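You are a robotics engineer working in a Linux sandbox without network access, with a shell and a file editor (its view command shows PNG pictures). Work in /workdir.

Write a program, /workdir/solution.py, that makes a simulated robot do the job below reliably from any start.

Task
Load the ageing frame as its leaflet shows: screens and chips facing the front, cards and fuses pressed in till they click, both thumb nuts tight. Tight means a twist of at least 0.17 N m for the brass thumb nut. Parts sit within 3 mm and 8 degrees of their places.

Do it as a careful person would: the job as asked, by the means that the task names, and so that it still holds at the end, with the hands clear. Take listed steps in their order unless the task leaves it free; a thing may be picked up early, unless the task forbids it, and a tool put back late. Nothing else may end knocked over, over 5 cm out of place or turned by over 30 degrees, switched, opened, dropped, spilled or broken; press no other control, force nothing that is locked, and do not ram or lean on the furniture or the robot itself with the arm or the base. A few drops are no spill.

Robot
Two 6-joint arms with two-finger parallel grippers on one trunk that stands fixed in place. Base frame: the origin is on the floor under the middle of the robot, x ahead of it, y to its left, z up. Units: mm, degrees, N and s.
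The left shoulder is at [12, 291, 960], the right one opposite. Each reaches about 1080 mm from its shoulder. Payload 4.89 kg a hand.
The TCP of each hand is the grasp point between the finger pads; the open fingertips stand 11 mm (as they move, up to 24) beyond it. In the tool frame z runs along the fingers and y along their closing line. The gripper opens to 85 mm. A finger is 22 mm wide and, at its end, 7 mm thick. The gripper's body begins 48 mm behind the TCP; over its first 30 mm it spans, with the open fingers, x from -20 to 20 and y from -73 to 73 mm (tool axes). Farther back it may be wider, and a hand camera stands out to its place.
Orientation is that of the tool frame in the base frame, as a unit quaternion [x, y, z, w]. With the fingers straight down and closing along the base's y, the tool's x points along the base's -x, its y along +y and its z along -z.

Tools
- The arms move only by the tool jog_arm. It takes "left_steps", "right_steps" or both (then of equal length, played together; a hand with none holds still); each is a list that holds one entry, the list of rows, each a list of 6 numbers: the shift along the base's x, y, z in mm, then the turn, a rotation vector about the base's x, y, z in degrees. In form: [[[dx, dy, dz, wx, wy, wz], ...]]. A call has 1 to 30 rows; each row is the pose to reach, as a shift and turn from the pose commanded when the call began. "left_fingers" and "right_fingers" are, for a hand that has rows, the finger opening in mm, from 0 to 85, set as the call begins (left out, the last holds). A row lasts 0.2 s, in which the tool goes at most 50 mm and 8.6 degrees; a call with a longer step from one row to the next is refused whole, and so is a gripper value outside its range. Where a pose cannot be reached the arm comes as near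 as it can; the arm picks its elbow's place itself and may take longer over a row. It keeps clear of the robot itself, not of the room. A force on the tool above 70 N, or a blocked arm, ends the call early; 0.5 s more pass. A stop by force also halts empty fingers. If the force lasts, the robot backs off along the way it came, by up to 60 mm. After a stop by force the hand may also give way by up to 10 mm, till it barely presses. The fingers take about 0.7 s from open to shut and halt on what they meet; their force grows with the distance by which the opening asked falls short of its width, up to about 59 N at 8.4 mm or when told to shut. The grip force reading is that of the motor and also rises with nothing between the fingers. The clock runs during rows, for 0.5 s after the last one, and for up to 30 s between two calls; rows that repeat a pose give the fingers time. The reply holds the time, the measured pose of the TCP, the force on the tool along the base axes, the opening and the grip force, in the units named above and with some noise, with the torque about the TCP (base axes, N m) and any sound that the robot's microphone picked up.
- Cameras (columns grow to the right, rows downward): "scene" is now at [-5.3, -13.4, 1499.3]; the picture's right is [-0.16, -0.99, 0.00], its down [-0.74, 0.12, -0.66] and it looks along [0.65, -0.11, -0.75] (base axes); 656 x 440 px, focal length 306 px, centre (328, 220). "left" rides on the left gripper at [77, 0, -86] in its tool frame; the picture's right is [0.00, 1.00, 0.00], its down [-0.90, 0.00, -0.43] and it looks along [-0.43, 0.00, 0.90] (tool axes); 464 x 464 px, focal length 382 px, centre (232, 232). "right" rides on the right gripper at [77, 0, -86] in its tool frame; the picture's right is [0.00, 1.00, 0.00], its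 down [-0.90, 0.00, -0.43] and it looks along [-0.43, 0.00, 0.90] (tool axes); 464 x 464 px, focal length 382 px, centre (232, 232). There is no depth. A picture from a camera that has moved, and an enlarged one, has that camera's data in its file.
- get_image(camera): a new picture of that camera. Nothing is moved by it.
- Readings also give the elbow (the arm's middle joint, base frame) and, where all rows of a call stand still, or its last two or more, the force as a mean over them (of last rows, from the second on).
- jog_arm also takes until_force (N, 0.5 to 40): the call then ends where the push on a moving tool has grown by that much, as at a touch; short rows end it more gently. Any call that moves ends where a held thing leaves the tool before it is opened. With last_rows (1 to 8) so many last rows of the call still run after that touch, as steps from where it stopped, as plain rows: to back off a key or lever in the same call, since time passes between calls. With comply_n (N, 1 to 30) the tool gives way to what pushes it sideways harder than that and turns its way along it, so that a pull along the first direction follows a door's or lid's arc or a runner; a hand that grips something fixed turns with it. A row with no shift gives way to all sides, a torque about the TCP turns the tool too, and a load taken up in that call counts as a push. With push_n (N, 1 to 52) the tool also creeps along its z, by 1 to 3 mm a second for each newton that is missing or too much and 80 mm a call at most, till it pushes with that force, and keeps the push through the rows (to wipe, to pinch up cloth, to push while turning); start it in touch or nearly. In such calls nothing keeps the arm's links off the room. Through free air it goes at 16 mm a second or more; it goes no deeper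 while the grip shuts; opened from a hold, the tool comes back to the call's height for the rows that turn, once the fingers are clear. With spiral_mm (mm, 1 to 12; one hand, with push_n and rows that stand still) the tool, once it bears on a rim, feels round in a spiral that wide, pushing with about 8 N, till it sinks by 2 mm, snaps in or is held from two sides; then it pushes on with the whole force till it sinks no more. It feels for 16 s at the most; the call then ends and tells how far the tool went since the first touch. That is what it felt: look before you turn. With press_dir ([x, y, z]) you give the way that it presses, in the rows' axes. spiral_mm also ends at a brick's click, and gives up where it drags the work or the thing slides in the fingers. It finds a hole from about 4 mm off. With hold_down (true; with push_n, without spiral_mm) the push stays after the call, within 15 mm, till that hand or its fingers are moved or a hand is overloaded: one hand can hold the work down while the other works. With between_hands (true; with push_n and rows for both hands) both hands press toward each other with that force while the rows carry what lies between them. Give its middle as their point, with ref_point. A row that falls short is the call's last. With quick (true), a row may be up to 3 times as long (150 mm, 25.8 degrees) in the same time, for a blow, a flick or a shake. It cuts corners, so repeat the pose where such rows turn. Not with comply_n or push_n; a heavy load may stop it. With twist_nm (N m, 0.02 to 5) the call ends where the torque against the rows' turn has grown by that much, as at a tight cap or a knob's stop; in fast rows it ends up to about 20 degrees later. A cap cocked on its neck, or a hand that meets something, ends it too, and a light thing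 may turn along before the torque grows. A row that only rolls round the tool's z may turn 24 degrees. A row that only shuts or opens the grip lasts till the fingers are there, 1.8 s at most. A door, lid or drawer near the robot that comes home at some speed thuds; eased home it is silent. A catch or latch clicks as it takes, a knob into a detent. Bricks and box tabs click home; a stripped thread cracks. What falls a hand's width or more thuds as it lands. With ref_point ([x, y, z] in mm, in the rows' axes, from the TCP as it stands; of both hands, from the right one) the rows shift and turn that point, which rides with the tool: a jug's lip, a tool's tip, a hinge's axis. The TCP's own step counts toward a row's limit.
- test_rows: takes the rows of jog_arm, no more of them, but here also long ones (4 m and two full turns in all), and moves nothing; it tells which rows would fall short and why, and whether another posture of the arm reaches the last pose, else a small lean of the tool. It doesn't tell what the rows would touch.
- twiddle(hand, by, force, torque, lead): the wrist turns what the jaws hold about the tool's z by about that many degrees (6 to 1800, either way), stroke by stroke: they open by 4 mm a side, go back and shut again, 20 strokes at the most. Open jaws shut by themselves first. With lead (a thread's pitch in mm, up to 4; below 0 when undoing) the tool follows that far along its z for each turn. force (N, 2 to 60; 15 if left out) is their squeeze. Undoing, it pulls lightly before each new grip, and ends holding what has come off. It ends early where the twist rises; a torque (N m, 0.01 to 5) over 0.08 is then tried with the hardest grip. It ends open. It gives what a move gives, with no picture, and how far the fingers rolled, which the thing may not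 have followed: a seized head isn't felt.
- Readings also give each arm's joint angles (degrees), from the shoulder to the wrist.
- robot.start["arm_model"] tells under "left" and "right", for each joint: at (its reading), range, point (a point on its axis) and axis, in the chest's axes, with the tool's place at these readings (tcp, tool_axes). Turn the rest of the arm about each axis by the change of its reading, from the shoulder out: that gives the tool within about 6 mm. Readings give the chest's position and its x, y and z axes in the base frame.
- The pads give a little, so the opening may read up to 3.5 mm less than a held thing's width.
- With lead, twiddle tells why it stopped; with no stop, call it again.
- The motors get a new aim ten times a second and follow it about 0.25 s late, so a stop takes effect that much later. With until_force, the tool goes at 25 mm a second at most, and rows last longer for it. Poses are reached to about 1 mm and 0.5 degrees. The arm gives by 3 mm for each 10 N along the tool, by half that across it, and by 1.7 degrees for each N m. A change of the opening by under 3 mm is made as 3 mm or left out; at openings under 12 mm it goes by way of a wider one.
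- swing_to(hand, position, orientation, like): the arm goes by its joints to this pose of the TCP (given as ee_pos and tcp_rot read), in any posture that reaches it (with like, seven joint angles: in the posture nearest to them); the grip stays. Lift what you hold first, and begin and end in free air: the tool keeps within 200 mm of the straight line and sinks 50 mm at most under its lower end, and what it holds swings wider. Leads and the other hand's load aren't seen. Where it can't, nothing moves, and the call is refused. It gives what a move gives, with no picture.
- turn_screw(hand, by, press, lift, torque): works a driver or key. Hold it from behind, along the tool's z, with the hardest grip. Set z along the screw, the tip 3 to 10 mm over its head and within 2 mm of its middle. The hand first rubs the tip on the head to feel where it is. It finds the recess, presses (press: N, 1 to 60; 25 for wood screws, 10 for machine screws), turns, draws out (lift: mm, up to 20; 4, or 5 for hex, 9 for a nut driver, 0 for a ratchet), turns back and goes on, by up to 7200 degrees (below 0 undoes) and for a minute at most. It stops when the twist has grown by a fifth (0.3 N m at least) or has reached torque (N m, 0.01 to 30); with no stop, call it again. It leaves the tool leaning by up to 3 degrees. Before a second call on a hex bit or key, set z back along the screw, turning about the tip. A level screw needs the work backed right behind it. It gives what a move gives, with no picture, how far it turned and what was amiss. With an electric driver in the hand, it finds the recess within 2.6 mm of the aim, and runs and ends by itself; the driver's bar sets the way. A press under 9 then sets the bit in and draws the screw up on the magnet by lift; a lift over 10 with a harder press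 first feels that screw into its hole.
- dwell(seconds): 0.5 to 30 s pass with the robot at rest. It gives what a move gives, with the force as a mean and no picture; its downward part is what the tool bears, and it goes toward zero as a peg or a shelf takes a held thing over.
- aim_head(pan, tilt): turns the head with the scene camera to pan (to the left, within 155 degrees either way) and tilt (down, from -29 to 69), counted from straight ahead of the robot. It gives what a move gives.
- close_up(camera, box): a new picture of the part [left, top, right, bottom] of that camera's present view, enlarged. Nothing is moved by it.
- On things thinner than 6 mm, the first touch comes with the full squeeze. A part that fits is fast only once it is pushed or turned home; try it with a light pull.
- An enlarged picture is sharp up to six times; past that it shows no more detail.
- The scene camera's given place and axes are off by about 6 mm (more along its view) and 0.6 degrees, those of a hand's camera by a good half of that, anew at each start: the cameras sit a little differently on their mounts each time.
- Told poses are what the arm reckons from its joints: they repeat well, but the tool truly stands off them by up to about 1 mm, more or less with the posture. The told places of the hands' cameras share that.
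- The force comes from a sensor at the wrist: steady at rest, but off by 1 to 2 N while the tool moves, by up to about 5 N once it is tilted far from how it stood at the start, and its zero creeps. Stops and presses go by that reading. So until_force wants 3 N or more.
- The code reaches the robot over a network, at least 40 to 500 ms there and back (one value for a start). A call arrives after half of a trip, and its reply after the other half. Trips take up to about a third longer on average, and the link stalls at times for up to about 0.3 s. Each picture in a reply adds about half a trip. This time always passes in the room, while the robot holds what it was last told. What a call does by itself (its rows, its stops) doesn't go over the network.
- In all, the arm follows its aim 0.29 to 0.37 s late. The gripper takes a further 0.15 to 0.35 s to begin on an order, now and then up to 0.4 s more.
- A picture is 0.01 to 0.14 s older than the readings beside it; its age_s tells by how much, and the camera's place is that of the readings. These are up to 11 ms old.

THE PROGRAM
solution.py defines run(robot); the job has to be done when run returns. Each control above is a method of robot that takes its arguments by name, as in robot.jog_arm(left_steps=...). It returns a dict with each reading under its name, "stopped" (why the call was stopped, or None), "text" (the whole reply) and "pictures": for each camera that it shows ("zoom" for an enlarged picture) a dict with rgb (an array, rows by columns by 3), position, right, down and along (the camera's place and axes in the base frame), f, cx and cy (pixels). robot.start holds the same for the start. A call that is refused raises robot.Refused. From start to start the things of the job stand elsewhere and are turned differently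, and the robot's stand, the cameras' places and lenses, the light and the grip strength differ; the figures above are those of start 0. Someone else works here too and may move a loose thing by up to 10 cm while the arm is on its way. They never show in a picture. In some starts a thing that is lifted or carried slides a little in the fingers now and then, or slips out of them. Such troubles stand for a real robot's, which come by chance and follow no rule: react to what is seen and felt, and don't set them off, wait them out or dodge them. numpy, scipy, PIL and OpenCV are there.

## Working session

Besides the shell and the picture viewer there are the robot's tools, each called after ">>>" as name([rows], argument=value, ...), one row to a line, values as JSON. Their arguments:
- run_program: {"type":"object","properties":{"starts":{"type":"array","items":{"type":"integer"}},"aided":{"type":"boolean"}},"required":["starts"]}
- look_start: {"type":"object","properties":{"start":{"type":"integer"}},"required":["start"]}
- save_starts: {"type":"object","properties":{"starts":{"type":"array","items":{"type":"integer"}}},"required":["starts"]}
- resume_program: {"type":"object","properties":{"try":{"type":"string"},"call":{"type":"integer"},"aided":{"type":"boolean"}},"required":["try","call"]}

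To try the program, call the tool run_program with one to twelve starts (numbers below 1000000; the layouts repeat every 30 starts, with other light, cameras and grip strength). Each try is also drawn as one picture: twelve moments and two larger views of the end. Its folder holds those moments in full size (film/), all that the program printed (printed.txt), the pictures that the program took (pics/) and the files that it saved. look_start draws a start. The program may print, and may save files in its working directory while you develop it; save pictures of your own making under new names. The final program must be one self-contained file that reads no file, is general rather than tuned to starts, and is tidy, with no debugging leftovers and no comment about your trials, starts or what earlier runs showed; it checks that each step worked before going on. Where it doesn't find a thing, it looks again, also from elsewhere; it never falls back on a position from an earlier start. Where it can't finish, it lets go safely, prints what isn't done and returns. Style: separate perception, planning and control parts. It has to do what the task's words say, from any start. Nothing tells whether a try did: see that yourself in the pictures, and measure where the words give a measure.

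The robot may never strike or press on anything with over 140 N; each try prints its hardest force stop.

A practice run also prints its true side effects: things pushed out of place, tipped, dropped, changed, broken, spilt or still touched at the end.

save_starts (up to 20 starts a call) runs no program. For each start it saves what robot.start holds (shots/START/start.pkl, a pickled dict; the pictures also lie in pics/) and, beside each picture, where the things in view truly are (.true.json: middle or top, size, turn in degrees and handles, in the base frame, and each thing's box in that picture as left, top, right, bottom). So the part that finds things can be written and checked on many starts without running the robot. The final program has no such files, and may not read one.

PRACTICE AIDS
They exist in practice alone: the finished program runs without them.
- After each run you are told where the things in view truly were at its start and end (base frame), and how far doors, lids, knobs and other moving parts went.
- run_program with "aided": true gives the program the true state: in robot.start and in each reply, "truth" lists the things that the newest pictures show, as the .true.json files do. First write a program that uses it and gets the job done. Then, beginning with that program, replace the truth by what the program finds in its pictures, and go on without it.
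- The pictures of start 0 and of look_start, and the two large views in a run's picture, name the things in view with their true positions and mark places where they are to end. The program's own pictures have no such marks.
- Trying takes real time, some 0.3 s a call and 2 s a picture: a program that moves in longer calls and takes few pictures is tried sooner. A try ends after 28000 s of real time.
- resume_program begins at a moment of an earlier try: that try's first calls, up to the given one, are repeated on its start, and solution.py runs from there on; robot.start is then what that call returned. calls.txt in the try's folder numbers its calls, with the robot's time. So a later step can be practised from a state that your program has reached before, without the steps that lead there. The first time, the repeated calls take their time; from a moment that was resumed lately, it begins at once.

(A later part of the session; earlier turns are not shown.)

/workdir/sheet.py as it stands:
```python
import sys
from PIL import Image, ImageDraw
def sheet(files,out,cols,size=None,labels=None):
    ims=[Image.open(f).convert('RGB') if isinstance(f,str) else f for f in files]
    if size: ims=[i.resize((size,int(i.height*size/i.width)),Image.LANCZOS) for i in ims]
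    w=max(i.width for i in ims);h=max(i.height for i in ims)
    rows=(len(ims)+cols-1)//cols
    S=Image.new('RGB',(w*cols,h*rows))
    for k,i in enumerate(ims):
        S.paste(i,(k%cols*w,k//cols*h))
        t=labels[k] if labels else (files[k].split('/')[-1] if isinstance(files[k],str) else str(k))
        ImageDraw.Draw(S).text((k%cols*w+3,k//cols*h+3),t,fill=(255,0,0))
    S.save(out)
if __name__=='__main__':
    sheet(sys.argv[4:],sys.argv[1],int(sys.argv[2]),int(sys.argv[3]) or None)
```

>>> run_program(starts=[90,91,92,93,94,95,96,97,98,99,100,101], aided=true)

```text
start 90: the program ran to its end; ended at 2327 s after 949 calls; force stops 0; side effects: none; picture: runs/030_start90/film.png
truly, at the start (base frame, mm): brown module cradle middle [517.0, -243.0, 766.0], turned 160.0 degrees; burn-in display middle [423.0, -120.0, 774.0], turned -45.0 degrees; brown module cradle middle [563.0, 57.0, 766.0], turned -47.0 degrees; burn-in display middle [447.0, -96.0, 774.0], turned -45.0 degrees; brown module cradle middle [671.0, 185.0, 766.0], turned 90.0 degrees; burn-in display middle [471.0, -72.0, 774.0], turned -45.0 degrees; brown module cradle middle [643.0, 98.0, 766.0], turned -47.0 degrees; burn-in display middle [495.0, -48.0, 774.0], turned -45.0 degrees; red clamp bar middle [767.0, -87.0, 744.0], turned -46.0 degrees; purple blade fuse middle [693.0, -394.0, 743.0], turned 154.0 degrees; green driver card middle [848.0, -323.0, 766.0], turned -45.0 degrees; purple blade fuse middle [779.0, -467.0, 743.0], turned -172.0 degrees; green driver card middle [872.0, -299.0, 766.0], turned -45.0 degrees; purple blade fuse middle [757.0, -383.0, 747.0], turned -42.0 degrees; green driver card middle [920.0, -251.0, 766.0], turned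 -45.0 degrees; purple blade fuse middle [800.0, -353.0, 755.0], turned -45.0 degrees
truly, at the end (base frame, mm): brown module cradle middle [588.0, -186.0, 794.0], turned -45.0 degrees; burn-in display middle [718.0, -248.0, 804.0], turned -45.0 degrees; brown module cradle middle [718.0, -248.0, 794.0], turned -45.0 degrees; burn-in display middle [621.0, -153.0, 804.0], turned -45.0 degrees; brown module cradle middle [621.0, -152.0, 794.0], turned -45.0 degrees; burn-in display middle [685.0, -283.0, 804.0], turned -45.0 degrees; brown module cradle middle [684.0, -282.0, 794.0], turned -45.0 degrees; burn-in display middle [589.0, -187.0, 804.0], turned -45.0 degrees; red clamp bar middle [730.0, -141.0, 817.0], turned -45.0 degrees; purple blade fuse middle [741.0, -209.0, 779.0], turned 135.0 degrees; green driver card middle [769.0, -180.0, 790.0], turned -45.0 degrees; purple blade fuse middle [709.0, -178.0, 779.0], turned 135.0 degrees; green driver card middle [706.0, -118.0, 790.0], turned -45.0 degrees; purple blade fuse middle [772.0, -240.0, 779.0], turned 135.0 degrees; green driver card middle [796.0, -155.0, 757.0], turned 84.0 degrees; purple blade fuse middle [678.0, -147.0, 779.0], turned -45.0 degrees

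start 91: the program ran to its end; ended at 2630 s after 973 calls; force stops 0; side effects: none; picture: runs/030_start91/film.png
truly, at the start (base frame, mm): brown module cradle middle [606.0, 68.0, 766.0], turned -33.0 degrees; burn-in display middle [458.0, -85.0, 774.0], turned -45.0 degrees; brown module cradle middle [706.0, 232.0, 766.0], turned 130.0 degrees; burn-in display middle [482.0, -61.0, 774.0], turned -45.0 degrees; brown module cradle middle [649.0, 107.0, 766.0], turned -47.0 degrees; burn-in display middle [506.0, -37.0, 774.0], turned -45.0 degrees; brown module cradle middle [714.0, 103.0, 766.0], turned -47.0 degrees; burn-in display middle [530.0, -13.0, 774.0], turned -45.0 degrees; red clamp bar middle [811.0, -60.0, 744.0], turned -46.0 degrees; purple blade fuse middle [763.0, -390.0, 755.0], turned -45.0 degrees; green driver card middle [883.0, -288.0, 766.0], turned -45.0 degrees; purple blade fuse middle [815.0, -365.0, 745.0], turned -118.0 degrees; green driver card middle [907.0, -264.0, 766.0], turned -45.0 degrees; purple blade fuse middle [811.0, -342.0, 755.0], turned -45.0 degrees; green driver card middle [955.0, -216.0, 766.0], turned -45.0 degrees; purple blade fuse middle [835.0, -318.0, 755.0], turned -45.0 degrees
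truly, at the end (base frame, mm): brown module cradle middle [753.0, -213.0, 794.0], turned -45.0 degrees; burn-in display middle [753.0, -213.0, 804.0], turned -45.0 degrees; brown module cradle middle [718.0, -247.0, 794.0], turned -45.0 degrees; burn-in display middle [659.0, -116.0, 804.0], turned -45.0 degrees; brown module cradle middle [657.0, -116.0, 794.0], turned -45.0 degrees; burn-in display middle [719.0, -247.0, 804.0], turned -45.0 degrees; brown module cradle middle [622.0, -151.0, 794.0], turned -45.0 degrees; burn-in display middle [623.0, -151.0, 804.0], turned -45.0 degrees; red clamp bar middle [764.0, -105.0, 817.0], turned -45.0 degrees; purple blade fuse middle [714.0, -111.0, 779.0], turned -45.0 degrees; green driver card middle [742.0, -83.0, 790.0], turned -45.0 degrees; green driver card middle [773.0, -114.0, 790.0], turned -45.0 degrees; green driver card middle [804.0, -145.0, 790.0], turned -45.0 degrees; green driver card middle [835.0, -176.0, 790.0], turned -45.0 degrees; blue pattern card middle [702.0, -43.0, 790.0], turned -45.0 degrees; brass thumb nut middle [670.0, -11.0, 828.0], turned 52.0 degrees

start 92: the program ran to its end; ended at 4031 s after 1582 calls; force stops 0; side effects: none; picture: runs/030_start92/film.png
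truly, at the start (base frame, mm): brown module cradle middle [591.0, 9.0, 766.0], turned -37.0 degrees; burn-in display middle [493.0, -120.0, 774.0], turned -45.0 degrees; brown module cradle middle [635.0, 43.0, 766.0], turned -45.0 degrees; burn-in display middle [518.0, -96.0, 774.0], turned -45.0 degrees; brown module cradle middle [713.0, 80.0, 766.0], turned 141.0 degrees; burn-in display middle [542.0, -72.0, 774.0], turned -45.0 degrees; brown module cradle middle [747.0, 198.0, 766.0], turned 179.0 degrees; burn-in display middle [566.0, -48.0, 774.0], turned -45.0 degrees; red clamp bar middle [860.0, -97.0, 744.0], turned -41.0 degrees; purple blade fuse middle [803.0, -448.0, 745.0], turned 166.0 degrees; green driver card middle [918.0, -323.0, 766.0], turned -45.0 degrees; purple blade fuse middle [822.0, -401.0, 755.0], turned -45.0 degrees; green driver card middle [942.0, -299.0, 766.0], turned -45.0 degrees; purple blade fuse middle [846.0, -377.0, 755.0], turned -45.0 degrees; green driver card middle [991.0, -251.0, 766.0], turned -45.0 degrees; purple blade fuse middle [870.0, -353.0, 755.0], turned -45.0 degrees
truly, at the end (base frame, mm): brown module cradle middle [754.0, -282.0, 794.0], turned -45.0 degrees; burn-in display middle [789.0, -248.0, 804.0], turned -45.0 degrees; brown module cradle middle [788.0, -248.0, 794.0], turned -45.0 degrees; burn-in display middle [755.0, -283.0, 804.0], turned -45.0 degrees; brown module cradle middle [692.0, -152.0, 794.0], turned -45.0 degrees; burn-in display middle [692.0, -153.0, 804.0], turned -45.0 degrees; brown module cradle middle [658.0, -186.0, 794.0], turned -45.0 degrees; burn-in display middle [658.0, -186.0, 804.0], turned -45.0 degrees; red clamp bar middle [817.0, -132.0, 772.0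], turned -45.0 degrees; purple blade fuse middle [811.0, -209.0, 779.0], turned 135.0 degrees; green driver card middle [777.0, -118.0, 790.0], turned -45.0 degrees; purple blade fuse middle [780.0, -178.0, 779.0], turned 135.0 degrees; green driver card middle [808.0, -149.0, 790.0], turned -45.0 degrees; purple blade fuse middle [749.0, -147.0, 779.0], turned -45.0 degrees; green driver card middle [898.0, -187.0, 762.0], turned 135.0 degrees; purple blade fuse middle [842.0, -240.0, 779.0], turned -45.0 degrees

start 93: the program ran to its end; ended at 2576 s after 905 calls; force stops 0; side effects: none; picture: runs/030_start93/film.png
truly, at the start (base frame, mm): brown module cradle middle [531.0, 3.0, 766.0], turned 134.0 degrees; burn-in display middle [423.0, -120.0, 774.0], turned -45.0 degrees; brown module cradle middle [576.0, 42.0, 766.0], turned 138.0 degrees; burn-in display middle [447.0, -96.0, 774.0], turned -45.0 degrees; brown module cradle middle [395.0, -37.0, 766.0], turned 36.0 degrees; burn-in display middle [471.0, -72.0, 774.0], turned -45.0 degrees; brown module cradle middle [610.0, 126.0, 766.0], turned -58.0 degrees; burn-in display middle [495.0, -48.0, 774.0], turned -45.0 degrees; red clamp bar middle [773.0, -39.0, 744.0], turned 139.0 degrees; purple blade fuse middle [728.0, -425.0, 755.0], turned -45.0 degrees; green driver card middle [848.0, -323.0, 766.0], turned -45.0 degrees; purple blade fuse middle [784.0, -460.0, 743.0], turned 64.0 degrees; green driver card middle [872.0, -299.0, 766.0], turned -45.0 degrees; purple blade fuse middle [781.0, -402.0, 745.0], turned 169.0 degrees; green driver card middle [920.0, -251.0, 766.0], turned -45.0 degrees; purple blade fuse middle [800.0, -353.0, 755.0], turned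 -45.0 degrees
truly, at the end (base frame, mm): brown module cradle middle [621.0, -152.0, 794.0], turned -45.0 degrees; burn-in display middle [718.0, -249.0, 804.0], turned -45.0 degrees; brown module cradle middle [684.0, -282.0, 794.0], turned -45.0 degrees; burn-in display middle [622.0, -153.0, 804.0], turned -45.0 degrees; brown module cradle middle [588.0, -186.0, 794.0], turned -45.0 degrees; burn-in display middle [685.0, -283.0, 804.0], turned -45.0 degrees; brown module cradle middle [718.0, -248.0, 794.0], turned -45.0 degrees; burn-in display middle [588.0, -186.0, 804.0], turned -45.0 degrees; red clamp bar middle [752.0, -101.0, 744.0], turned 137.0 degrees; purple blade fuse middle [678.0, -147.0, 779.0], turned -45.0 degrees; green driver card middle [800.0, -212.0, 790.0], turned -45.0 degrees; purple blade fuse middle [741.0, -209.0, 779.0], turned 135.0 degrees; green driver card middle [706.0, -118.0, 790.0], turned -45.0 degrees; purple blade fuse middle [772.0, -240.0, 779.0], turned 135.0 degrees; green driver card middle [737.0, -149.0, 790.0], turned -45.0 degrees; purple blade fuse middle [709.0, -178.0, 779.0], turned -45.0 degrees

start 94: the program ran to its end; ended at 3202 s after 1144 calls; force stops 0; side effects: none; picture: runs/030_start94/film.png
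truly, at the start (base frame, mm): brown module cradle middle [370.0, 8.0, 766.0], turned -133.0 degrees; burn-in display middle [352.0, -120.0, 774.0], turned -45.0 degrees; brown module cradle middle [509.0, 42.0, 766.0], turned -29.0 degrees; burn-in display middle [376.0, -96.0, 774.0], turned -45.0 degrees; brown module cradle middle [632.0, -46.0, 766.0], turned -47.0 degrees; burn-in display middle [400.0, -72.0, 774.0], turned -45.0 degrees; brown module cradle middle [562.0, 156.0, 766.0], turned -2.0 degrees; burn-in display middle [424.0, -48.0, 774.0], turned -45.0 degrees; red clamp bar middle [739.0, -75.0, 744.0], turned -45.0 degrees; purple blade fuse middle [634.0, -437.0, 744.0], turned 125.0 degrees; green driver card middle [777.0, -323.0, 766.0], turned -45.0 degrees; purple blade fuse middle [681.0, -401.0, 755.0], turned -45.0 degrees; green driver card middle [801.0, -299.0, 766.0], turned -45.0 degrees; purple blade fuse middle [705.0, -377.0, 755.0], turned -45.0 degrees; green driver card middle [849.0, -251.0, 766.0], turned -45.0 degrees; purple blade fuse middle [729.0, -353.0, 755.0], turned -45.0 degrees
truly, at the end (base frame, mm): brown module cradle middle [613.0, -283.0, 794.0], turned -45.0 degrees; burn-in display middle [614.0, -283.0, 804.0], turned -45.0 degrees; brown module cradle middle [551.0, -152.0, 794.0], turned -45.0 degrees; burn-in display middle [647.0, -249.0, 804.0], turned -45.0 degrees; brown module cradle middle [517.0, -186.0, 794.0], turned -45.0 degrees; burn-in display middle [529.0, -171.0, 798.0], turned -46.0 degrees; brown module cradle middle [647.0, -248.0, 794.0], turned -45.0 degrees; burn-in display middle [551.0, -153.0, 804.0], turned -45.0 degrees; red clamp bar middle [658.0, -140.0, 817.0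], turned -45.0 degrees; purple blade fuse middle [701.0, -240.0, 779.0], turned 135.0 degrees; green driver card middle [636.0, -118.0, 790.0], turned -45.0 degrees; purple blade fuse middle [608.0, -147.0, 779.0], turned -45.0 degrees; green driver card middle [698.0, -180.0, 790.0], turned -45.0 degrees; purple blade fuse middle [638.0, -178.0, 779.0], turned -45.0 degrees; green driver card middle [729.0, -212.0, 790.0], turned -45.0 degrees; purple blade fuse middle [670.0, -209.0, 779.0], turned -45.0 degrees

start 95: the program ran to its end; ended at 6349 s after 2809 calls; force stops 1, the hardest at 70 N; side effects: none; picture: runs/030_start95/film.png
truly, at the start (base frame, mm): brown module cradle middle [464.0, -59.0, 766.0], turned -40.0 degrees; burn-in display middle [352.0, -191.0, 774.0], turned -45.0 degrees; brown module cradle middle [512.0, -41.0, 766.0], turned -46.0 degrees; burn-in display middle [376.0, -167.0, 774.0], turned -45.0 degrees; brown module cradle middle [532.0, 20.0, 766.0], turned -39.0 degrees; burn-in display middle [400.0, -143.0, 774.0], turned -45.0 degrees; brown module cradle middle [589.0, 131.0, 766.0], turned -142.0 degrees; burn-in display middle [424.0, -119.0, 774.0], turned -45.0 degrees; red clamp bar middle [752.0, -144.0, 744.0], turned -39.0 degrees; purple blade fuse middle [657.0, -496.0, 755.0], turned -45.0 degrees; green driver card middle [777.0, -394.0, 766.0], turned -45.0 degrees; purple blade fuse middle [681.0, -561.0, 743.0], turned -166.0 degrees; green driver card middle [801.0, -370.0, 766.0], turned -45.0 degrees; purple blade fuse middle [705.0, -448.0, 755.0], turned -45.0 degrees; green driver card middle [849.0, -322.0, 766.0], turned -45.0 degrees; purple blade fuse middle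 [729.0, -424.0, 755.0], turned -45.0 degrees
truly, at the end (base frame, mm): brown module cradle middle [647.0, -319.0, 794.0], turned -45.0 degrees; burn-in display middle [345.0, -188.0, 786.0], turned -135.0 degrees; brown module cradle middle [617.0, -352.0, 799.0], turned -50.0 degrees; burn-in display middle [648.0, -320.0, 804.0], turned -45.0 degrees; brown module cradle middle [551.0, -223.0, 794.0], turned -45.0 degrees; burn-in display middle [518.0, -258.0, 804.0], turned -45.0 degrees; brown module cradle middle [517.0, -257.0, 794.0], turned -45.0 degrees; burn-in display middle [551.0, -224.0, 804.0], turned -45.0 degrees; red clamp bar middle [659.0, -211.0, 817.0], turned -45.0 degrees; purple blade fuse middle [701.0, -311.0, 779.0], turned -45.0 degrees; green driver card middle [636.0, -189.0, 790.0], turned -45.0 degrees; purple blade fuse middle [670.0, -280.0, 779.0], turned 135.0 degrees; green driver card middle [698.0, -251.0, 790.0], turned -45.0 degrees; purple blade fuse middle [569.0, -207.0, 771.0], turned 162.0 degrees; green driver card middle [667.0, -220.0, 790.0], turned -45.0 degrees; purple blade fuse middle [639.0, -249.0, 779.0], turned -45.0 degrees

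start 96: the program ran to its end; ended at 2859 s after 1110 calls; force stops 0; side effects: none; picture: runs/030_start96/film.png
truly, at the start (base frame, mm): brown module cradle middle [518.0, 24.0, 766.0], turned -45.0 degrees; burn-in display middle [387.0, -85.0, 774.0], turned -45.0 degrees; brown module cradle middle [520.0, 86.0, 766.0], turned -49.0 degrees; burn-in display middle [411.0, -61.0, 774.0], turned -45.0 degrees; brown module cradle middle [570.0, 113.0, 766.0], turned -51.0 degrees; burn-in display middle [435.0, -37.0, 774.0], turned -45.0 degrees; brown module cradle middle [645.0, 258.0, 766.0], turned -146.0 degrees; burn-in display middle [460.0, -13.0, 774.0], turned -45.0 degrees; red clamp bar middle [736.0, -41.0, 744.0], turned -42.0 degrees; purple blade fuse middle [729.0, -428.0, 743.0], turned 77.0 degrees; green driver card middle [812.0, -288.0, 766.0], turned -45.0 degrees; purple blade fuse middle [716.0, -366.0, 755.0], turned -45.0 degrees; green driver card middle [836.0, -264.0, 766.0], turned -45.0 degrees; purple blade fuse middle [740.0, -342.0, 755.0], turned -45.0 degrees; green driver card middle [884.0, -216.0, 766.0], turned -45.0 degrees; purple blade fuse middle [764.0, -318.0, 755.0], turned -45.0 degrees
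truly, at the end (base frame, mm): brown module cradle middle [649.0, -247.0, 794.0], turned -45.0 degrees; burn-in display middle [683.0, -213.0, 804.0], turned -45.0 degrees; brown module cradle middle [682.0, -213.0, 794.0], turned -45.0 degrees; burn-in display middle [649.0, -247.0, 804.0], turned -45.0 degrees; brown module cradle middle [586.0, -117.0, 794.0], turned -45.0 degrees; burn-in display middle [553.0, -152.0, 804.0], turned -45.0 degrees; brown module cradle middle [552.0, -151.0, 794.0], turned -45.0 degrees; burn-in display middle [586.0, -117.0, 804.0], turned -45.0 degrees; red clamp bar middle [693.0, -105.0, 817.0], turned -45.0 degrees; purple blade fuse middle [705.0, -174.0, 779.0], turned 135.0 degrees; green driver card middle [764.0, -176.0, 790.0], turned -45.0 degrees; purple blade fuse middle [736.0, -205.0, 779.0], turned -45.0 degrees; green driver card middle [702.0, -114.0, 790.0], turned -45.0 degrees; purple blade fuse middle [643.0, -111.0, 779.0], turned -45.0 degrees; green driver card middle [671.0, -83.0, 790.0], turned -45.0 degrees; purple blade fuse middle [674.0, -143.0, 779.0], turned -45.0 degrees

start 97: the program ran to its end; ended at 3328 s after 1237 calls; force stops 0; side effects: none; picture: runs/030_start97/film.png
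truly, at the start (base frame, mm): brown module cradle middle [490.0, 26.0, 766.0], turned -44.0 degrees; burn-in display middle [387.0, -85.0, 774.0], turned -45.0 degrees; brown module cradle middle [513.0, 70.0, 766.0], turned -44.0 degrees; burn-in display middle [411.0, -61.0, 774.0], turned -45.0 degrees; brown module cradle middle [557.0, 116.0, 766.0], turned -60.0 degrees; burn-in display middle [435.0, -37.0, 774.0], turned -45.0 degrees; brown module cradle middle [621.0, 196.0, 766.0], turned 19.0 degrees; burn-in display middle [460.0, -13.0, 774.0], turned -45.0 degrees; red clamp bar middle [758.0, -19.0, 744.0], turned -41.0 degrees; purple blade fuse middle [738.0, -421.0, 743.0], turned 74.0 degrees; green driver card middle [812.0, -288.0, 766.0], turned -45.0 degrees; purple blade fuse middle [617.0, -379.0, 743.0], turned 92.0 degrees; green driver card middle [836.0, -264.0, 766.0], turned -45.0 degrees; purple blade fuse middle [740.0, -342.0, 755.0], turned -45.0 degrees; green driver card middle [884.0, -216.0, 766.0], turned -45.0 degrees; purple blade fuse middle [764.0, -318.0, 755.0], turned -45.0 degrees
truly, at the end (base frame, mm): brown module cradle middle [489.0, 22.0, 766.0], turned -48.0 degrees; burn-in display middle [683.0, -213.0, 804.0], turned -45.0 degrees; brown module cradle middle [586.0, -116.0, 794.0], turned -45.0 degrees; burn-in display middle [587.0, -117.0, 804.0], turned -45.0 degrees; brown module cradle middle [648.0, -246.0, 794.0], turned -45.0 degrees; burn-in display middle [650.0, -247.0, 804.0], turned -45.0 degrees; brown module cradle middle [682.0, -213.0, 794.0], turned -45.0 degrees; burn-in display middle [381.0, -80.0, 786.0], turned -135.0 degrees; red clamp bar middle [694.0, -106.0, 817.0],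 turned -45.0 degrees; purple blade fuse middle [674.0, -143.0, 779.0], turned 135.0 degrees; green driver card middle [764.0, -176.0, 790.0], turned -45.0 degrees; purple blade fuse middle [736.0, -205.0, 779.0], turned 135.0 degrees; green driver card middle [702.0, -114.0, 790.0], turned -45.0 degrees; purple blade fuse middle [705.0, -174.0, 779.0], turned -45.0 degrees; green driver card middle [671.0, -83.0, 790.0], turned -45.0 degrees; purple blade fuse middle [643.0, -111.0, 779.0], turned -45.0 degrees

start 98: the program ran to its end; ended at 2907 s after 1117 calls; force stops 0; side effects: none; picture: runs/030_start98/film.png
truly, at the start (base frame, mm): brown module cradle middle [572.0, 109.0, 766.0], turned -36.0 degrees; burn-in display middle [458.0, -14.0, 774.0], turned -45.0 degrees; brown module cradle middle [592.0, 165.0, 766.0], turned -51.0 degrees; burn-in display middle [482.0, 10.0, 774.0], turned -45.0 degrees; brown module cradle middle [643.0, 199.0, 766.0], turned -50.0 degrees; burn-in display middle [506.0, 34.0, 774.0], turned -45.0 degrees; brown module cradle middle [732.0, 299.0, 766.0], turned 102.0 degrees; burn-in display middle [530.0, 58.0, 774.0], turned -45.0 degrees; red clamp bar middle [810.0, 15.0, 744.0], turned -42.0 degrees; purple blade fuse middle [763.0, -319.0, 755.0], turned -45.0 degrees; green driver card middle [883.0, -217.0, 766.0], turned -45.0 degrees; purple blade fuse middle [851.0, -337.0, 743.0], turned 168.0 degrees; green driver card middle [907.0, -193.0, 766.0], turned -45.0 degrees; purple blade fuse middle [811.0, -271.0, 755.0], turned -45.0 degrees; green driver card middle [955.0, -145.0, 766.0], turned -45.0 degrees; purple blade fuse middle [835.0, -247.0, 755.0], turned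 -45.0 degrees
truly, at the end (base frame, mm): brown module cradle middle [719.0, -176.0, 794.0], turned -45.0 degrees; burn-in display middle [753.0, -142.0, 804.0], turned -45.0 degrees; brown module cradle middle [656.0, -46.0, 794.0], turned -45.0 degrees; burn-in display middle [657.0, -46.0, 804.0], turned -45.0 degrees; brown module cradle middle [753.0, -142.0, 794.0], turned -45.0 degrees; burn-in display middle [718.0, -177.0, 804.0], turned -45.0 degrees; brown module cradle middle [623.0, -80.0, 794.0], turned -45.0 degrees; burn-in display middle [451.0, -10.0, 786.0], turned -135.0 degrees; red clamp bar middle [764.0, -34.0, 817.0], turned -45.0 degrees; purple blade fuse middle [714.0, -41.0, 779.0], turned -45.0 degrees; green driver card middle [742.0, -12.0, 790.0], turned -45.0 degrees; purple blade fuse middle [807.0, -134.0, 779.0], turned 135.0 degrees; green driver card middle [773.0, -43.0, 790.0], turned -45.0 degrees; purple blade fuse middle [745.0, -72.0, 779.0], turned -45.0 degrees; green driver card middle [804.0, -74.0, 790.0], turned -45.0 degrees; purple blade fuse middle [776.0, -103.0, 779.0], turned -45.0 degrees

start 99: the program ran to its end; ended at 3156 s after 1215 calls; force stops 0; side effects: none; picture: runs/030_start99/film.png
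truly, at the start (base frame, mm): brown module cradle middle [618.0, -27.0, 766.0], turned -27.0 degrees; burn-in display middle [493.0, -120.0, 774.0], turned -45.0 degrees; brown module cradle middle [644.0, 48.0, 766.0], turned -45.0 degrees; burn-in display middle [518.0, -96.0, 774.0], turned -45.0 degrees; brown module cradle middle [662.0, 90.0, 766.0], turned 135.0 degrees; burn-in display middle [542.0, -72.0, 774.0], turned -45.0 degrees; brown module cradle middle [773.0, 74.0, 766.0], turned -42.0 degrees; burn-in display middle [566.0, -48.0, 774.0], turned -45.0 degrees; red clamp bar middle [837.0, -54.0, 744.0], turned -42.0 degrees; purple blade fuse middle [798.0, -425.0, 755.0], turned -45.0 degrees; green driver card middle [918.0, -323.0, 766.0], turned -45.0 degrees; purple blade fuse middle [822.0, -401.0, 755.0], turned -45.0 degrees; green driver card middle [942.0, -299.0, 766.0], turned -45.0 degrees; purple blade fuse middle [846.0, -377.0, 755.0], turned -45.0 degrees; green driver card middle [991.0, -251.0, 766.0], turned -45.0 degrees; purple blade fuse middle [870.0, -353.0, 755.0], turned -45.0 degrees
truly, at the end (base frame, mm): brown module cradle middle [788.0, -248.0, 794.0], turned -45.0 degrees; burn-in display middle [789.0, -249.0, 804.0], turned -45.0 degrees; brown module cradle middle [754.0, -282.0, 794.0], turned -45.0 degrees; burn-in display middle [692.0, -152.0, 804.0], turned -45.0 degrees; brown module cradle middle [659.0, -186.0, 794.0], turned -45.0 degrees; burn-in display middle [754.0, -282.0, 804.0], turned -45.0 degrees; brown module cradle middle [692.0, -152.0, 794.0], turned -45.0 degrees; burn-in display middle [485.0, -116.0, 786.0], turned -135.0 degrees; red clamp bar middle [800.0, -140.0, 817.0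], turned -45.0 degrees; purple blade fuse middle [811.0, -209.0, 779.0], turned 135.0 degrees; green driver card middle [777.0, -118.0, 790.0], turned -45.0 degrees; purple blade fuse middle [749.0, -146.0, 779.0], turned -45.0 degrees; green driver card middle [808.0, -149.0, 790.0], turned -45.0 degrees; purple blade fuse middle [780.0, -178.0, 779.0], turned -45.0 degrees; green driver card middle [921.0, -236.0, 761.0], turned -121.0 degrees; purple blade fuse middle [842.0, -240.0, 779.0], turned -45.0 degrees

start 100: the program ran to its end; ended at 1895 s after 794 calls; force stops 0; side effects: none; picture: runs/030_start100/film.png
truly, at the start (base frame, mm): brown module cradle middle [506.0, 92.0, 766.0], turned -146.0 degrees; burn-in display middle [458.0, -85.0, 774.0], turned -45.0 degrees; brown module cradle middle [770.0, -33.0, 766.0], turned -37.0 degrees; burn-in display middle [482.0, -61.0, 774.0], turned -45.0 degrees; brown module cradle middle [647.0, 94.0, 766.0], turned -41.0 degrees; burn-in display middle [506.0, -37.0, 774.0], turned -45.0 degrees; brown module cradle middle [673.0, 151.0, 766.0], turned -36.0 degrees; burn-in display middle [530.0, -13.0, 774.0], turned -45.0 degrees; red clamp bar middle [841.0, -30.0, 744.0], turned -42.0 degrees; purple blade fuse middle [729.0, -367.0, 743.0], turned 53.0 degrees; green driver card middle [883.0, -288.0, 766.0], turned -45.0 degrees; purple blade fuse middle [762.0, -368.0, 746.0], turned -138.0 degrees; green driver card middle [907.0, -264.0, 766.0], turned -45.0 degrees; purple blade fuse middle [811.0, -342.0, 755.0], turned -45.0 degrees; green driver card middle [955.0, -216.0, 766.0], turned -45.0 degrees; purple blade fuse middle [835.0, -318.0, 755.0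], turned -45.0 degrees
truly, at the end (base frame, mm): brown module cradle middle [622.0, -151.0, 794.0], turned -45.0 degrees; burn-in display middle [753.0, -213.0, 804.0], turned -45.0 degrees; brown module cradle middle [719.0, -247.0, 794.0], turned -45.0 degrees; burn-in display middle [657.0, -117.0, 804.0], turned -45.0 degrees; brown module cradle middle [656.0, -117.0, 794.0], turned -45.0 degrees; burn-in display middle [719.0, -247.0, 804.0], turned -45.0 degrees; brown module cradle middle [753.0, -213.0, 794.0], turned -45.0 degrees; burn-in display middle [622.0, -151.0, 804.0], turned -45.0 degrees; red clamp bar middle [763.0, -105.0, 817.0], turned -45.0 degrees; purple blade fuse middle [744.0, -142.0, 779.0], turned 135.0 degrees; green driver card middle [773.0, -114.0, 790.0], turned -45.0 degrees; purple blade fuse middle [807.0, -205.0, 779.0], turned -45.0 degrees; green driver card middle [742.0, -83.0, 790.0], turned -45.0 degrees; purple blade fuse middle [714.0, -111.0, 779.0], turned -45.0 degrees; green driver card middle [804.0, -145.0, 790.0], turned -45.0 degrees; purple blade fuse middle [776.0, -174.0, 779.0], turned 135.0 degrees

start 101: the program ran to its end; ended at 2346 s after 899 calls; force stops 0; side effects: none; picture: runs/030_start101/film.png
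truly, at the start (base frame, mm): brown module cradle middle [523.0, -51.0, 766.0], turned -40.0 degrees; burn-in display middle [423.0, -191.0, 774.0], turned -45.0 degrees; brown module cradle middle [560.0, -26.0, 766.0], turned -47.0 degrees; burn-in display middle [447.0, -167.0, 774.0], turned -45.0 degrees; brown module cradle middle [601.0, -6.0, 766.0], turned -42.0 degrees; burn-in display middle [471.0, -143.0, 774.0], turned -45.0 degrees; brown module cradle middle [611.0, 68.0, 766.0], turned -25.0 degrees; burn-in display middle [495.0, -119.0, 774.0], turned -45.0 degrees; red clamp bar middle [785.0, -148.0, 744.0], turned 124.0 degrees; purple blade fuse middle [708.0, -508.0, 746.0], turned -152.0 degrees; green driver card middle [848.0, -394.0, 766.0], turned -45.0 degrees; purple blade fuse middle [752.0, -472.0, 755.0], turned -45.0 degrees; green driver card middle [872.0, -370.0, 766.0], turned -45.0 degrees; purple blade fuse middle [752.0, -443.0, 745.0], turned 115.0 degrees; green driver card middle [920.0, -322.0, 766.0], turned -45.0 degrees; purple blade fuse middle [800.0, -424.0, 755.0], turned -45.0 degrees
truly, at the end (base frame, mm): brown module cradle middle [717.0, -319.0, 794.0], turned -45.0 degrees; burn-in display middle [588.0, -257.0, 804.0], turned -45.0 degrees; brown module cradle middle [622.0, -223.0, 794.0], turned -45.0 degrees; burn-in display middle [717.0, -320.0, 804.0], turned -45.0 degrees; brown module cradle middle [684.0, -353.0, 794.0], turned -45.0 degrees; burn-in display middle [622.0, -224.0, 804.0], turned -45.0 degrees; brown module cradle middle [588.0, -257.0, 794.0], turned -45.0 degrees; burn-in display middle [684.0, -354.0, 804.0], turned -45.0 degrees; red clamp bar middle [730.0, -212.0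, 817.0], turned 135.0 degrees; purple blade fuse middle [772.0, -311.0, 779.0], turned 135.0 degrees; green driver card middle [800.0, -282.0, 790.0], turned -45.0 degrees; green driver card middle [769.0, -251.0, 790.0], turned -45.0 degrees; purple blade fuse middle [741.0, -280.0, 779.0], turned 135.0 degrees; green driver card middle [705.0, -190.0, 790.0], turned -45.0 degrees; purple blade fuse middle [709.0, -248.0, 779.0], turned -45.0 degrees; green driver card middle [738.0, -220.0, 790.0], turned -45.0 degrees
```

```bash
cd /workdir; for d in runs/030_*; do echo "== $(basename $d)"; grep -h "DROP\|FAILED\|DONE.* \([3-9]\|[12][0-9]\)$" $d/log.txt | sed -e 's/\[\([0-9]*\) [0-9]*s\]/\1/' | awk '/DROP/{printf "%s drop %s %s; ", $1,$3,$4; next} {printf "%s; ", $0}' | cut -c1-900; echo; done
```

```text
== 030_start100
92 drop green driver; 150 DONE driver card 2 3; 228 drop fuse 4; 291 DONE fuse 2 4; 354 DONE fuse 3 3; 370 drop fuse 10; 470 DONE fuse 4 7; 482 drop clamp bar; 529 drop thumb nut; 600 drop cradle 11; 648 drop cradle 5; 

== 030_start101
130 drop green driver; 190 DONE driver card 4 3; 343 DONE fuse 3 8; 426 DONE fuse 4 5; 437 drop clamp bar; 511 drop cradle 10; 618 drop display 2; 663 drop display 10; 797 DONE display 2 8; 809 drop display 2; 857 drop display 2; 

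== 030_start90
43 drop blue pattern; 127 DONE pattern card 5; 160 drop green driver; 405 FAILED driver card 4 no part for driver card 4 was found within reach; 446 drop fuse 6; 526 DONE fuse 2 5; 603 DONE fuse 3 4; 619 drop fuse 8; 677 DONE fuse 4 5; 709 drop thumb nut; 766 DONE thumb nut 1 3; 

== 030_start91
184 drop fuse 5; 258 DONE fuse 2 4; 270 drop fuse 5; 358 DONE fuse 3 5; 442 DONE fuse 4 5; 452 drop clamp bar; 509 drop thumb nut; 551 DONE thumb nut 1 3; 561 drop cradle 3; 673 drop display 4; 784 DONE display 1 6; 819 drop display 10; 882 DONE display 3 4; 894 drop display 2; 

== 030_start92
89 drop green driver; 172 DONE driver card 2 5; 182 drop green driver; 404 FAILED driver card 4 no part for driver card 4 was found within reach; 416 drop fuse 3; 555 drop fuse 1; 727 DONE fuse 2 4; 817 DONE fuse 3 5; 831 drop fuse 4; 938 DONE fuse 4 4; 950 drop clamp bar; 984 FAILED clamp bar no part for clamp bar was found within reach; 996 drop thumb nut; 1042 DONE thumb nut 1 3; 1054 drop cradle 7; 1126 drop cradle 3; 1187 DONE cradle 3 3; 1198 drop cradle 4; 1255 DONE cradle 4 3; 1265 drop display 10; 1439 DONE display 1 7; 1474 drop display 2; 1557 DONE display 3 3; 

== 030_start93
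45 drop blue pattern; 103 DONE pattern card 3; 159 drop green driver; 266 DONE driver card 3 8; 277 drop green driver; 340 DONE driver card 4 3; 466 DONE fuse 3 4; 563 DONE fuse 4 5; 573 drop clamp bar; 597 FAILED clamp bar no part for clamp bar was found within reach; 635 drop cradle 4; 713 DONE cradle 1 6; 772 drop cradle 11; 

== 030_start94
50 drop blue pattern; 154 DONE pattern card 6; 375 drop clamp bar; 410 DONE clamp bar 4; 446 drop cradle 9; 530 DONE cradle 1 5; 540 drop cradle 4; 598 DONE cradle 2 3; 609 drop cradle 5; 665 DONE cradle 3 3; 697 drop display 4; 758 DONE display 1 3; 774 drop display 4; 810 DONE display 2 3; 820 drop display 10; 1142 FAILED display 4 no part for display 4 was found within reach; 

== 030_start95
182 DONE fuse 1 3; 219 drop fuse 5; 285 DONE fuse 3 4; 296 drop fuse 5; 407 DONE fuse 4 7; 519 DONE thumb nut 1 5; 531 drop cradle 1; 587 DONE cradle 1 3; 666 drop display 5; 714 drop display 10; 792 drop display 6; 2482 FAILED display 3 the arm keeps running into something; 2562 drop display 2; 2807 DONE display 4 22; 

== 030_start96
63 drop green driver; 171 drop fuse 6; 313 DONE fuse 3 4; 401 DONE fuse 4 6; 411 drop clamp bar; 483 drop cradle 7; 598 DONE cradle 1 6; 610 drop cradle 7; 699 DONE cradle 2 6; 710 drop cradle 10; 783 drop display 3; 863 DONE display 1 4; 894 drop display 2; 1009 DONE display 3 9; 1108 DONE display 4 4; 

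== 030_start97
43 drop blue pattern; 93 drop green driver; 141 drop green driver; 221 DONE driver card 2 5; 233 drop green driver; 312 DONE driver card 3 5; 324 drop green driver; 385 DONE driver card 4 3; 395 drop fuse 8; 500 DONE fuse 2 5; 516 drop fuse 7; 575 DONE fuse 3 5; 591 drop fuse 7; 650 DONE fuse 4 5; 776 FAILED cradle 4 Traceback (most recent call last):; 813 drop display 10; 929 DONE display 2 5; 962 drop display 5; 1234 FAILED display 4 no part for display 4 was found within reach; 

== 030_start98
43 drop blue pattern; 166 DONE pattern card 5; 176 drop green driver; 232 DONE driver card 1 3; 289 drop green driver; 371 DONE driver card 4 5; 518 DONE fuse 4 3; 529 drop clamp bar; 750 drop display 5; 827 drop display 7; 1115 FAILED display 4 no part for display 4 was found within reach; 

== 030_start99
110 drop green driver; 309 FAILED driver card 4 no part for driver card 4 was found within reach; 321 drop fuse 9; 416 drop fuse 4; 518 DONE fuse 3 7; 561 DONE fuse 4 3; 664 drop cradle 4; 736 drop display 9; 838 DONE display 1 5; 872 drop display 2; 957 DONE display 3 5; 969 drop display 8; 1213 FAILED display 4 no part for display 4 was found within reach; 
```

```bash
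cd /workdir && grep -A22 "FAILED cradle 4" runs/030_start97/log.txt | cut -c1-170 | head -30; cat lg.sh pic.py
```

```text
[776 2207s] FAILED cradle 4 Traceback (most recent call last):
  File "solution.py", line 2592, in run
    while not seat.thing: job.work_on(seat)
                          ~~~~~~~~~~~^^^^^^
  File "solution.py", line 2439, in work_on
    Trip(self.station, move).run()
    ~~~~~~~~~~~~~~~~~~~~~~~~~~~~^^
  File "solution.py", line 2126, in run
    if self.seat and self.set_in():
                     ~~~~~~~~~~~^^
  File "solution.py", line 2278, in set_in
    if self.approach(shift(*inward @ aside) @ self.target, self.seat.entry, True) and drive(self.target, self.seat.entry):
       ~~~~~~~~~~~~~^^^^^^^^^^^^^^^^^^^^^^^^^^^^^^^^^^^^^^^^^^^^^^^^^^^^^^^^^^^^^
  File "solution.py", line 2236, in approach
    if not self.bring(pose, hover):
           ~~~~~~~~~~^^^^^^^^^^^^^
  File "solution.py", line 2582, in dropping
    try: bring(trip, pose, height)
         ~~~~~^^^^^^^^^^^^^^^^^^^^
  File "solution.py", line 2211, in bring
    or self.station.travel(self.arm, tool, stride=35, load=carried(self.held, self.kind.bulk),
       ~~~~~~~~~~~~~~~~~~~^^^^^^^^^^^^^^^^^^^^^^^^^^^^^^^^^^^^^^^^^^^^^^^^^^^^^^^^^^^^^^^^^^^^
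                           but=[self.thing]))
#!/bin/bash
# lg.sh run:start from to [width]: the log between two calls; Q=1 leaves out the robot's calls
r=${1%%:*}; s=${1##*:}; [ "$r" = "$1" ] && s='*'
awk -v a=$2 -v b=$3 '{n=substr($1,2)+0; if ($1 !~ /^\[/ || (n>=a && n<=b)) print}' /workdir/runs/$(printf %03d $r)_start$s/log.txt | ( [ -n "$Q" ] && grep -v '\]  *> ' || cat ) | sed 's/jog_arm //; s/\(right\|left\)_fingers/f/; s/\.00\b//g; s/  */ /g; s/press_dir:(0, 0, -1)//' | cut -c1-${4:-200}
import sys,replay
from sheet import sheet
# pic.py run cols size call call ... : contact sheet of the pictures of these calls -> tmp/a.png
R={n:r for n,name,kw,r in replay.replies(sys.argv[1])}
ns=[int(a) for a in sys.argv[4:]]
fs=[(n,p['file']) for n in ns for p in R[n]['pictures'].values()]
sheet([f for n,f in fs],'tmp/a.png',int(sys.argv[2]),int(sys.argv[3]) or None,[str(n) for n,f in fs])
```

```bash
cd /workdir && Q=1 ./lg.sh 30:93 573 597 200 | head -40; Q=1 ./lg.sh 30:92 950 984 200 | head -40
```

```text
[573 1599s] DROP clamp bar 7 [-7.29 90.41 82. -0.06 -0.32 0.9 ]
[577 1605s] MISHAP clamp bar it slipped out of the fingers
[582 1610s] trace clamp bar [ 27.57 109.41 -15.58]
[586 1624s] any pose clamp bar [-53.] [0.] (0)
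[586 1624s] any pose clamp bar [-53. 36. 79. 32. 63. 70. 76.] [0. 0.58 0.88 0.53 0.84 0.8 0.83] (0, 1, 1, 1, 1, 1, 1)
[586 1624s] facing clamp bar 2.62 0.88 0.88 ((-0.65, 0.65), (-0.65, 0.65))
[586 1624s] study clamp bar 2 [ -3.69 110.93 -27.05 -1.25 74.09 -162.12] 0.88 169 (([ 8.6 -0.2 0.3], 0, 49, (740, 748)))
[588 1632s] any pose clamp bar [126.] [0.82] (1)
[588 1632s] any pose clamp bar [126. 124. 123. 121. 138. 132. 135.] [0.82 0.85 0.85 0.85 0.92 0.9 0.92] (1, 1, 1, 1, 1, 1, 1)
[588 1632s] facing clamp bar 5.99 0.93 0.93 ((-1, 1), (-1, 1), (-1, 1))
[588 1632s] study clamp bar 3 [-12.71 107.34 -28.32 -2.79 -0.22 1.88] 0.93 298 (([ 0.5 -0. 0.2], 0, 3, (740, 748)))
[593 1651s] trace clamp bar [ 27.57 109.41 -15.58]
[597 1664s] any pose clamp bar [-53.] [0.] (0)
[597 1664s] any pose clamp bar [-53. 89. 33. 71. 76. 76. 70.] [0. 0.99 0.55 0.8 0.84 0.81 0.81] (0, 1, 1, 1, 1, 1, 1)
[597 1664s] facing clamp bar -3.99 0.99 0.99 ((1, -1), (1, -1))
[597 1664s] study clamp bar 2 [-12.53 107.38 -28.67 -4. -0.13 1.9 ] 0.99 162 (([ 0.3 -0.2 0.5], 0, 4, (740, 748)))
[597 1664s] FAILED clamp bar no part for clamp bar was found within reach
[597 1664s] MOVE thumb nut 1 seat right ((0, 0, 4.50), 0, 0, 5, , ) 0.06 from [ -68.67 -164.5 -28. -0. -0. 44.86]
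[950 2163s] DROP clamp bar 7 [-0.57 63.3 81.2 0.19 -0.38 0.25]
[954 2169s] MISHAP clamp bar it slipped out of the fingers
[959 2174s] search (clamp bar) [ -0.46 63.85 -28. ]
[964 2182s] found clamp bar [-4.39 81.77 4. ] -45.25 0.01 score 0.61 0.84
[968 2190s] any pose clamp bar [87.] [0.95] (1)
[968 2190s] facing clamp bar -4 0.96 0.96 ((1, -1), (1, -1))
[968 2190s] study clamp bar 2 [-4.46 81.36 -1.72 -1.78 -0.16 -0.19] 0.96 177 (([10.8 -0. 1.9], 0, 2, (768, 776)))
[973 2207s] search (clamp bar) [ -0.46 63.85 -28. ]
[978 2214s] found clamp bar [-8.37 81.71 4. ] -45.24 0.01 score 0.60 0.83
[982 2223s] any pose clamp bar [66.] [0.94] (1)
[982 2223s] facing clamp bar -3.99 0.94 0.94 ((1, -1), (1, -1))
[982 2223s] study clamp bar 2 [-8.31 81.42 -2.37 -2.87 0. -0.15] 0.94 121 (([14.6 -0.2 2.5], 0, 3, (768, 776)))
[984 2229s] any pose clamp bar [92.] [0.9] (1)
[984 2229s] facing clamp bar -5.98 0.90 0.90 ((1, -1), (1, -1), (1, -1))
[984 2229s] study clamp bar 3 [-7.46 81.41 -2.5 -4.12 -0.01 -0.14] 0.90 192 (([13.8 -0.4 2.7], 0, 4, (768, 776)))
[984 2229s] FAILED clamp bar no part for clamp bar was found within reach
[984 2229s] MOVE thumb nut 1 seat right ((0, 0, 4.50), 0, 0, 5, , ) 0.06 from [ 38.75 -143.77 -28. 0. -0. 44.91]
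```

```bash
cd /workdir && grep -A50 "FAILED cradle 4" runs/030_start97/log.txt | cut -c1-190 | sed -n 23,48p;  ./lg.sh 30:97 768 776 200 | head -14; cat src/55_routes.py
```

```text
                           but=[self.thing]))
                           ^^^^^^^^^^^^^^^^^
  File "solution.py", line 1885, in travel
    return arm.follow(up + up[-1:] + across + across[-1:] + down, opening)
           ~~~~~~~~~~^^^^^^^^^^^^^^^^^^^^^^^^^^^^^^^^^^^^^^^^^^^^^^^^^^^^^
  File "solution.py", line 2577, in cutting
    arm.play(poses[:k]); arm.play(poses[k:k + 2] + poses[k + 1:k + 2] * 3, arm.width + 9)
                         ~~~~~~~~^^^^^^^^^^^^^^^^^^^^^^^^^^^^^^^^^^^^^^^^^^^^^^^^^^^^^^^^
  File "solution.py", line 1772, in play
    reply = self.link.call("jog_arm", **{f"{self.side}_steps": [rows]}, **options)
  File "solution.py", line 1728, in call
    reply = getattr(self.robot, control)(**arguments)
  File "solution.py", line 2508, in call
    try: r = getattr(self.robot, name)(**kw)
             ~~~~~~~~~~~~~~~~~~~~~~~~~^^^^^^
           ~~~~~~~~~~~~^^
Refused: row 1 steps farther than a row can; nothing moved

[776 2207s] MOVE display 1 seat right ((2, 0, 38), 0, 0, 5.50, , ) 0.37 from [-238.7  -137.44  -23.97    0.63   -0.02    0.11]
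[777 2208s]   > jog_arm r 3 {} [489.3  25.7 840.4] F [-0.1  0.8 -0.3] M [-0.12 -0.03 -0.03] w 28.10 g 0.00 
[778 2210s]   > jog_arm r 8 {right_fingers:85.00} [ 350.8 -112.1  852.3] F [-0.2  1.1  0. ] M [-0.15 -0.05 -0.01] w 84.60 g 0.10 
[779 2210s] inspect display 0 [-239.52 -138.04  -23.93    0.2    -0.15    0.2 ] moved [-1.    0.15  0.05 -0.4   0.21  0.09] 0.90 146.00
[768 2187s] > r 3 {} [489.5 25.8 795.9] F [-0.5 0.9 -0.1] M [-0.11 -0.09 -0.01] w 28.50 g 0.10 
[768 2187s] settle [-0.04 -0.25 0.01 0.19 0.17 0.13]
[769 2189s] > r 6 {until_force:4} [489.5 25.9 771.8] F [0. 0.8 0.3] M [-0.09 -0.01 0. ] w 28.50 g 0 
[770 2191s] > r 6 {until_force:4} [489.4 26. 765.7] F [-0.3 0.8 -0.2] M [-0.09 -0.04 0. ] w 28.50 g 0.10 
[771 2192s] > r 1 {f:0} [489.4 26. 765.8] F [-0.2 1.1 -0.2] M [-0.14 -0.06 0. ] w 19.90 g 67.50 
[771 2192s] take -0.21 19.90 [-0.36 -0.29 -0.11] [-0.02 0.26 -0.13]
[772 2194s] > r 5 {} [489.7 25.6 779.9] F [-0.6 0.9 -1.1] M [-0.11 -0.11 -0.03] w 19.90 g 67.60 
[773 2196s] > r 9 {} [489.5 25.6 864.1] F [-0.3 0.9 -0.5] M [-0.11 -0.04 -0.02] w 0 g 49.60 stopped in row 6 (right hand): the held thing left the tool; the commanded pose is now the measured one
[773 2196s] REFUSED row 1 steps farther than a row can; nothing moved
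[774 2203s] > r 30 {until_force:5} [489.2 26. 779.3] F [-0.4 0.7 1.3] M [-0.11 -0.02 -0.02] w 0 g 49.80 stopped in row 30 (right hand): touch
[775 2205s] > r 1 {f:28} [489.2 25.9 779.3] F [-0.3 1.3 -0.1] M [-0.16 -0.04 -0.01] w 28.10 g 0.10 
[776 2207s] > r 6 {} [489.4 25.9 804.6] F [-0.2 0.9 -0.7] M [-0.12 -0.02 -0.02] w 28.10 g 0 
[776 2207s] FAILED cradle 4 Traceback (most recent call last):
 File "solution.py", line 2592, in run
def paced(poses, stride):
    """Rows along the straight stretches between poses, none longer than the stride or than the arm can turn."""
    steps = [step_between(start, end) for start, end in zip(poses, poses[1:])]
    ends = np.cumsum([0.0] + [max(length(step[:3]) / stride, length(step[3:]) / 8.0, 1e-6) for step in steps])
    rows = []
    for mark in np.linspace(0, ends[-1], int(np.ceil(ends[-1])) + 1)[1:]:
        k = min(int(np.searchsorted(ends, mark)), len(steps)) - 1
        rows.append(stepped(poses[k], steps[k] * (mark - ends[k]) / (ends[k + 1] - ends[k])))
    return rows


def raised(pose, height):
    return shift(z=height) @ pose


def find_route(chain, start, end, carrying, obstacles, floor, margin=15.0):
    """The way up, across and down from start to end, as low as the tool's boxes stay clear, or None.

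    A long way keeps them above the floor if it can, since something may have been moved onto it.
    """
    def lifted(pose, level):
        rise = max(level - pose[2, 3], 0.0)
        inward = (chain.points[0] - pose[:3, 3]) * (1, 1, 0)
        for share in (0.0, 0.4, 1.0):
            via = shift(*(Z * rise + share * rise * inward / length(inward))) @ pose
            joints = chain.solve(via, relaxed=True)
            if joints is not None:
                return via, joints
        return None, None

    tightest = min(margin / 2, *(clearance(carried(pose, carrying), obstacles) - 1.0 for pose in (start, end)))
    levels = min(start[2, 3], end[2, 3]) + np.r_[0:121:12, 145, 180, 230, 300]
    if length((end - start)[:2, 3]) > 70:
        least = floor + max(pose[2, 3] - np.concatenate(carried(pose, carrying))[:, 2].min() for pose in (start, end))
        levels = np.r_[max(least, levels[0]), levels[levels > max(least, levels[0])], levels[levels < least][::-1]]
    for needed, level in itertools.product((margin, tightest), levels):
        (up, first), (over, last) = lifted(start, level), lifted(end, level)
        if up is None or over is None:
            continue
        count = int(max(length(up[:3, 3] - over[:3, 3]) / 15, np.abs(last - first).max() / 6)) + 1
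        joints = np.linspace(first, last, count + 1)
        across = [up] + [chain.forward(each)[0] for each in joints[1:-1]] + [over]
        if all(clearance(carried(pose, carrying) + chain.solids(each), obstacles) >= needed
               for pose, each in zip(across, joints)):
            return [start, up], across, [over, end]
    return None
```

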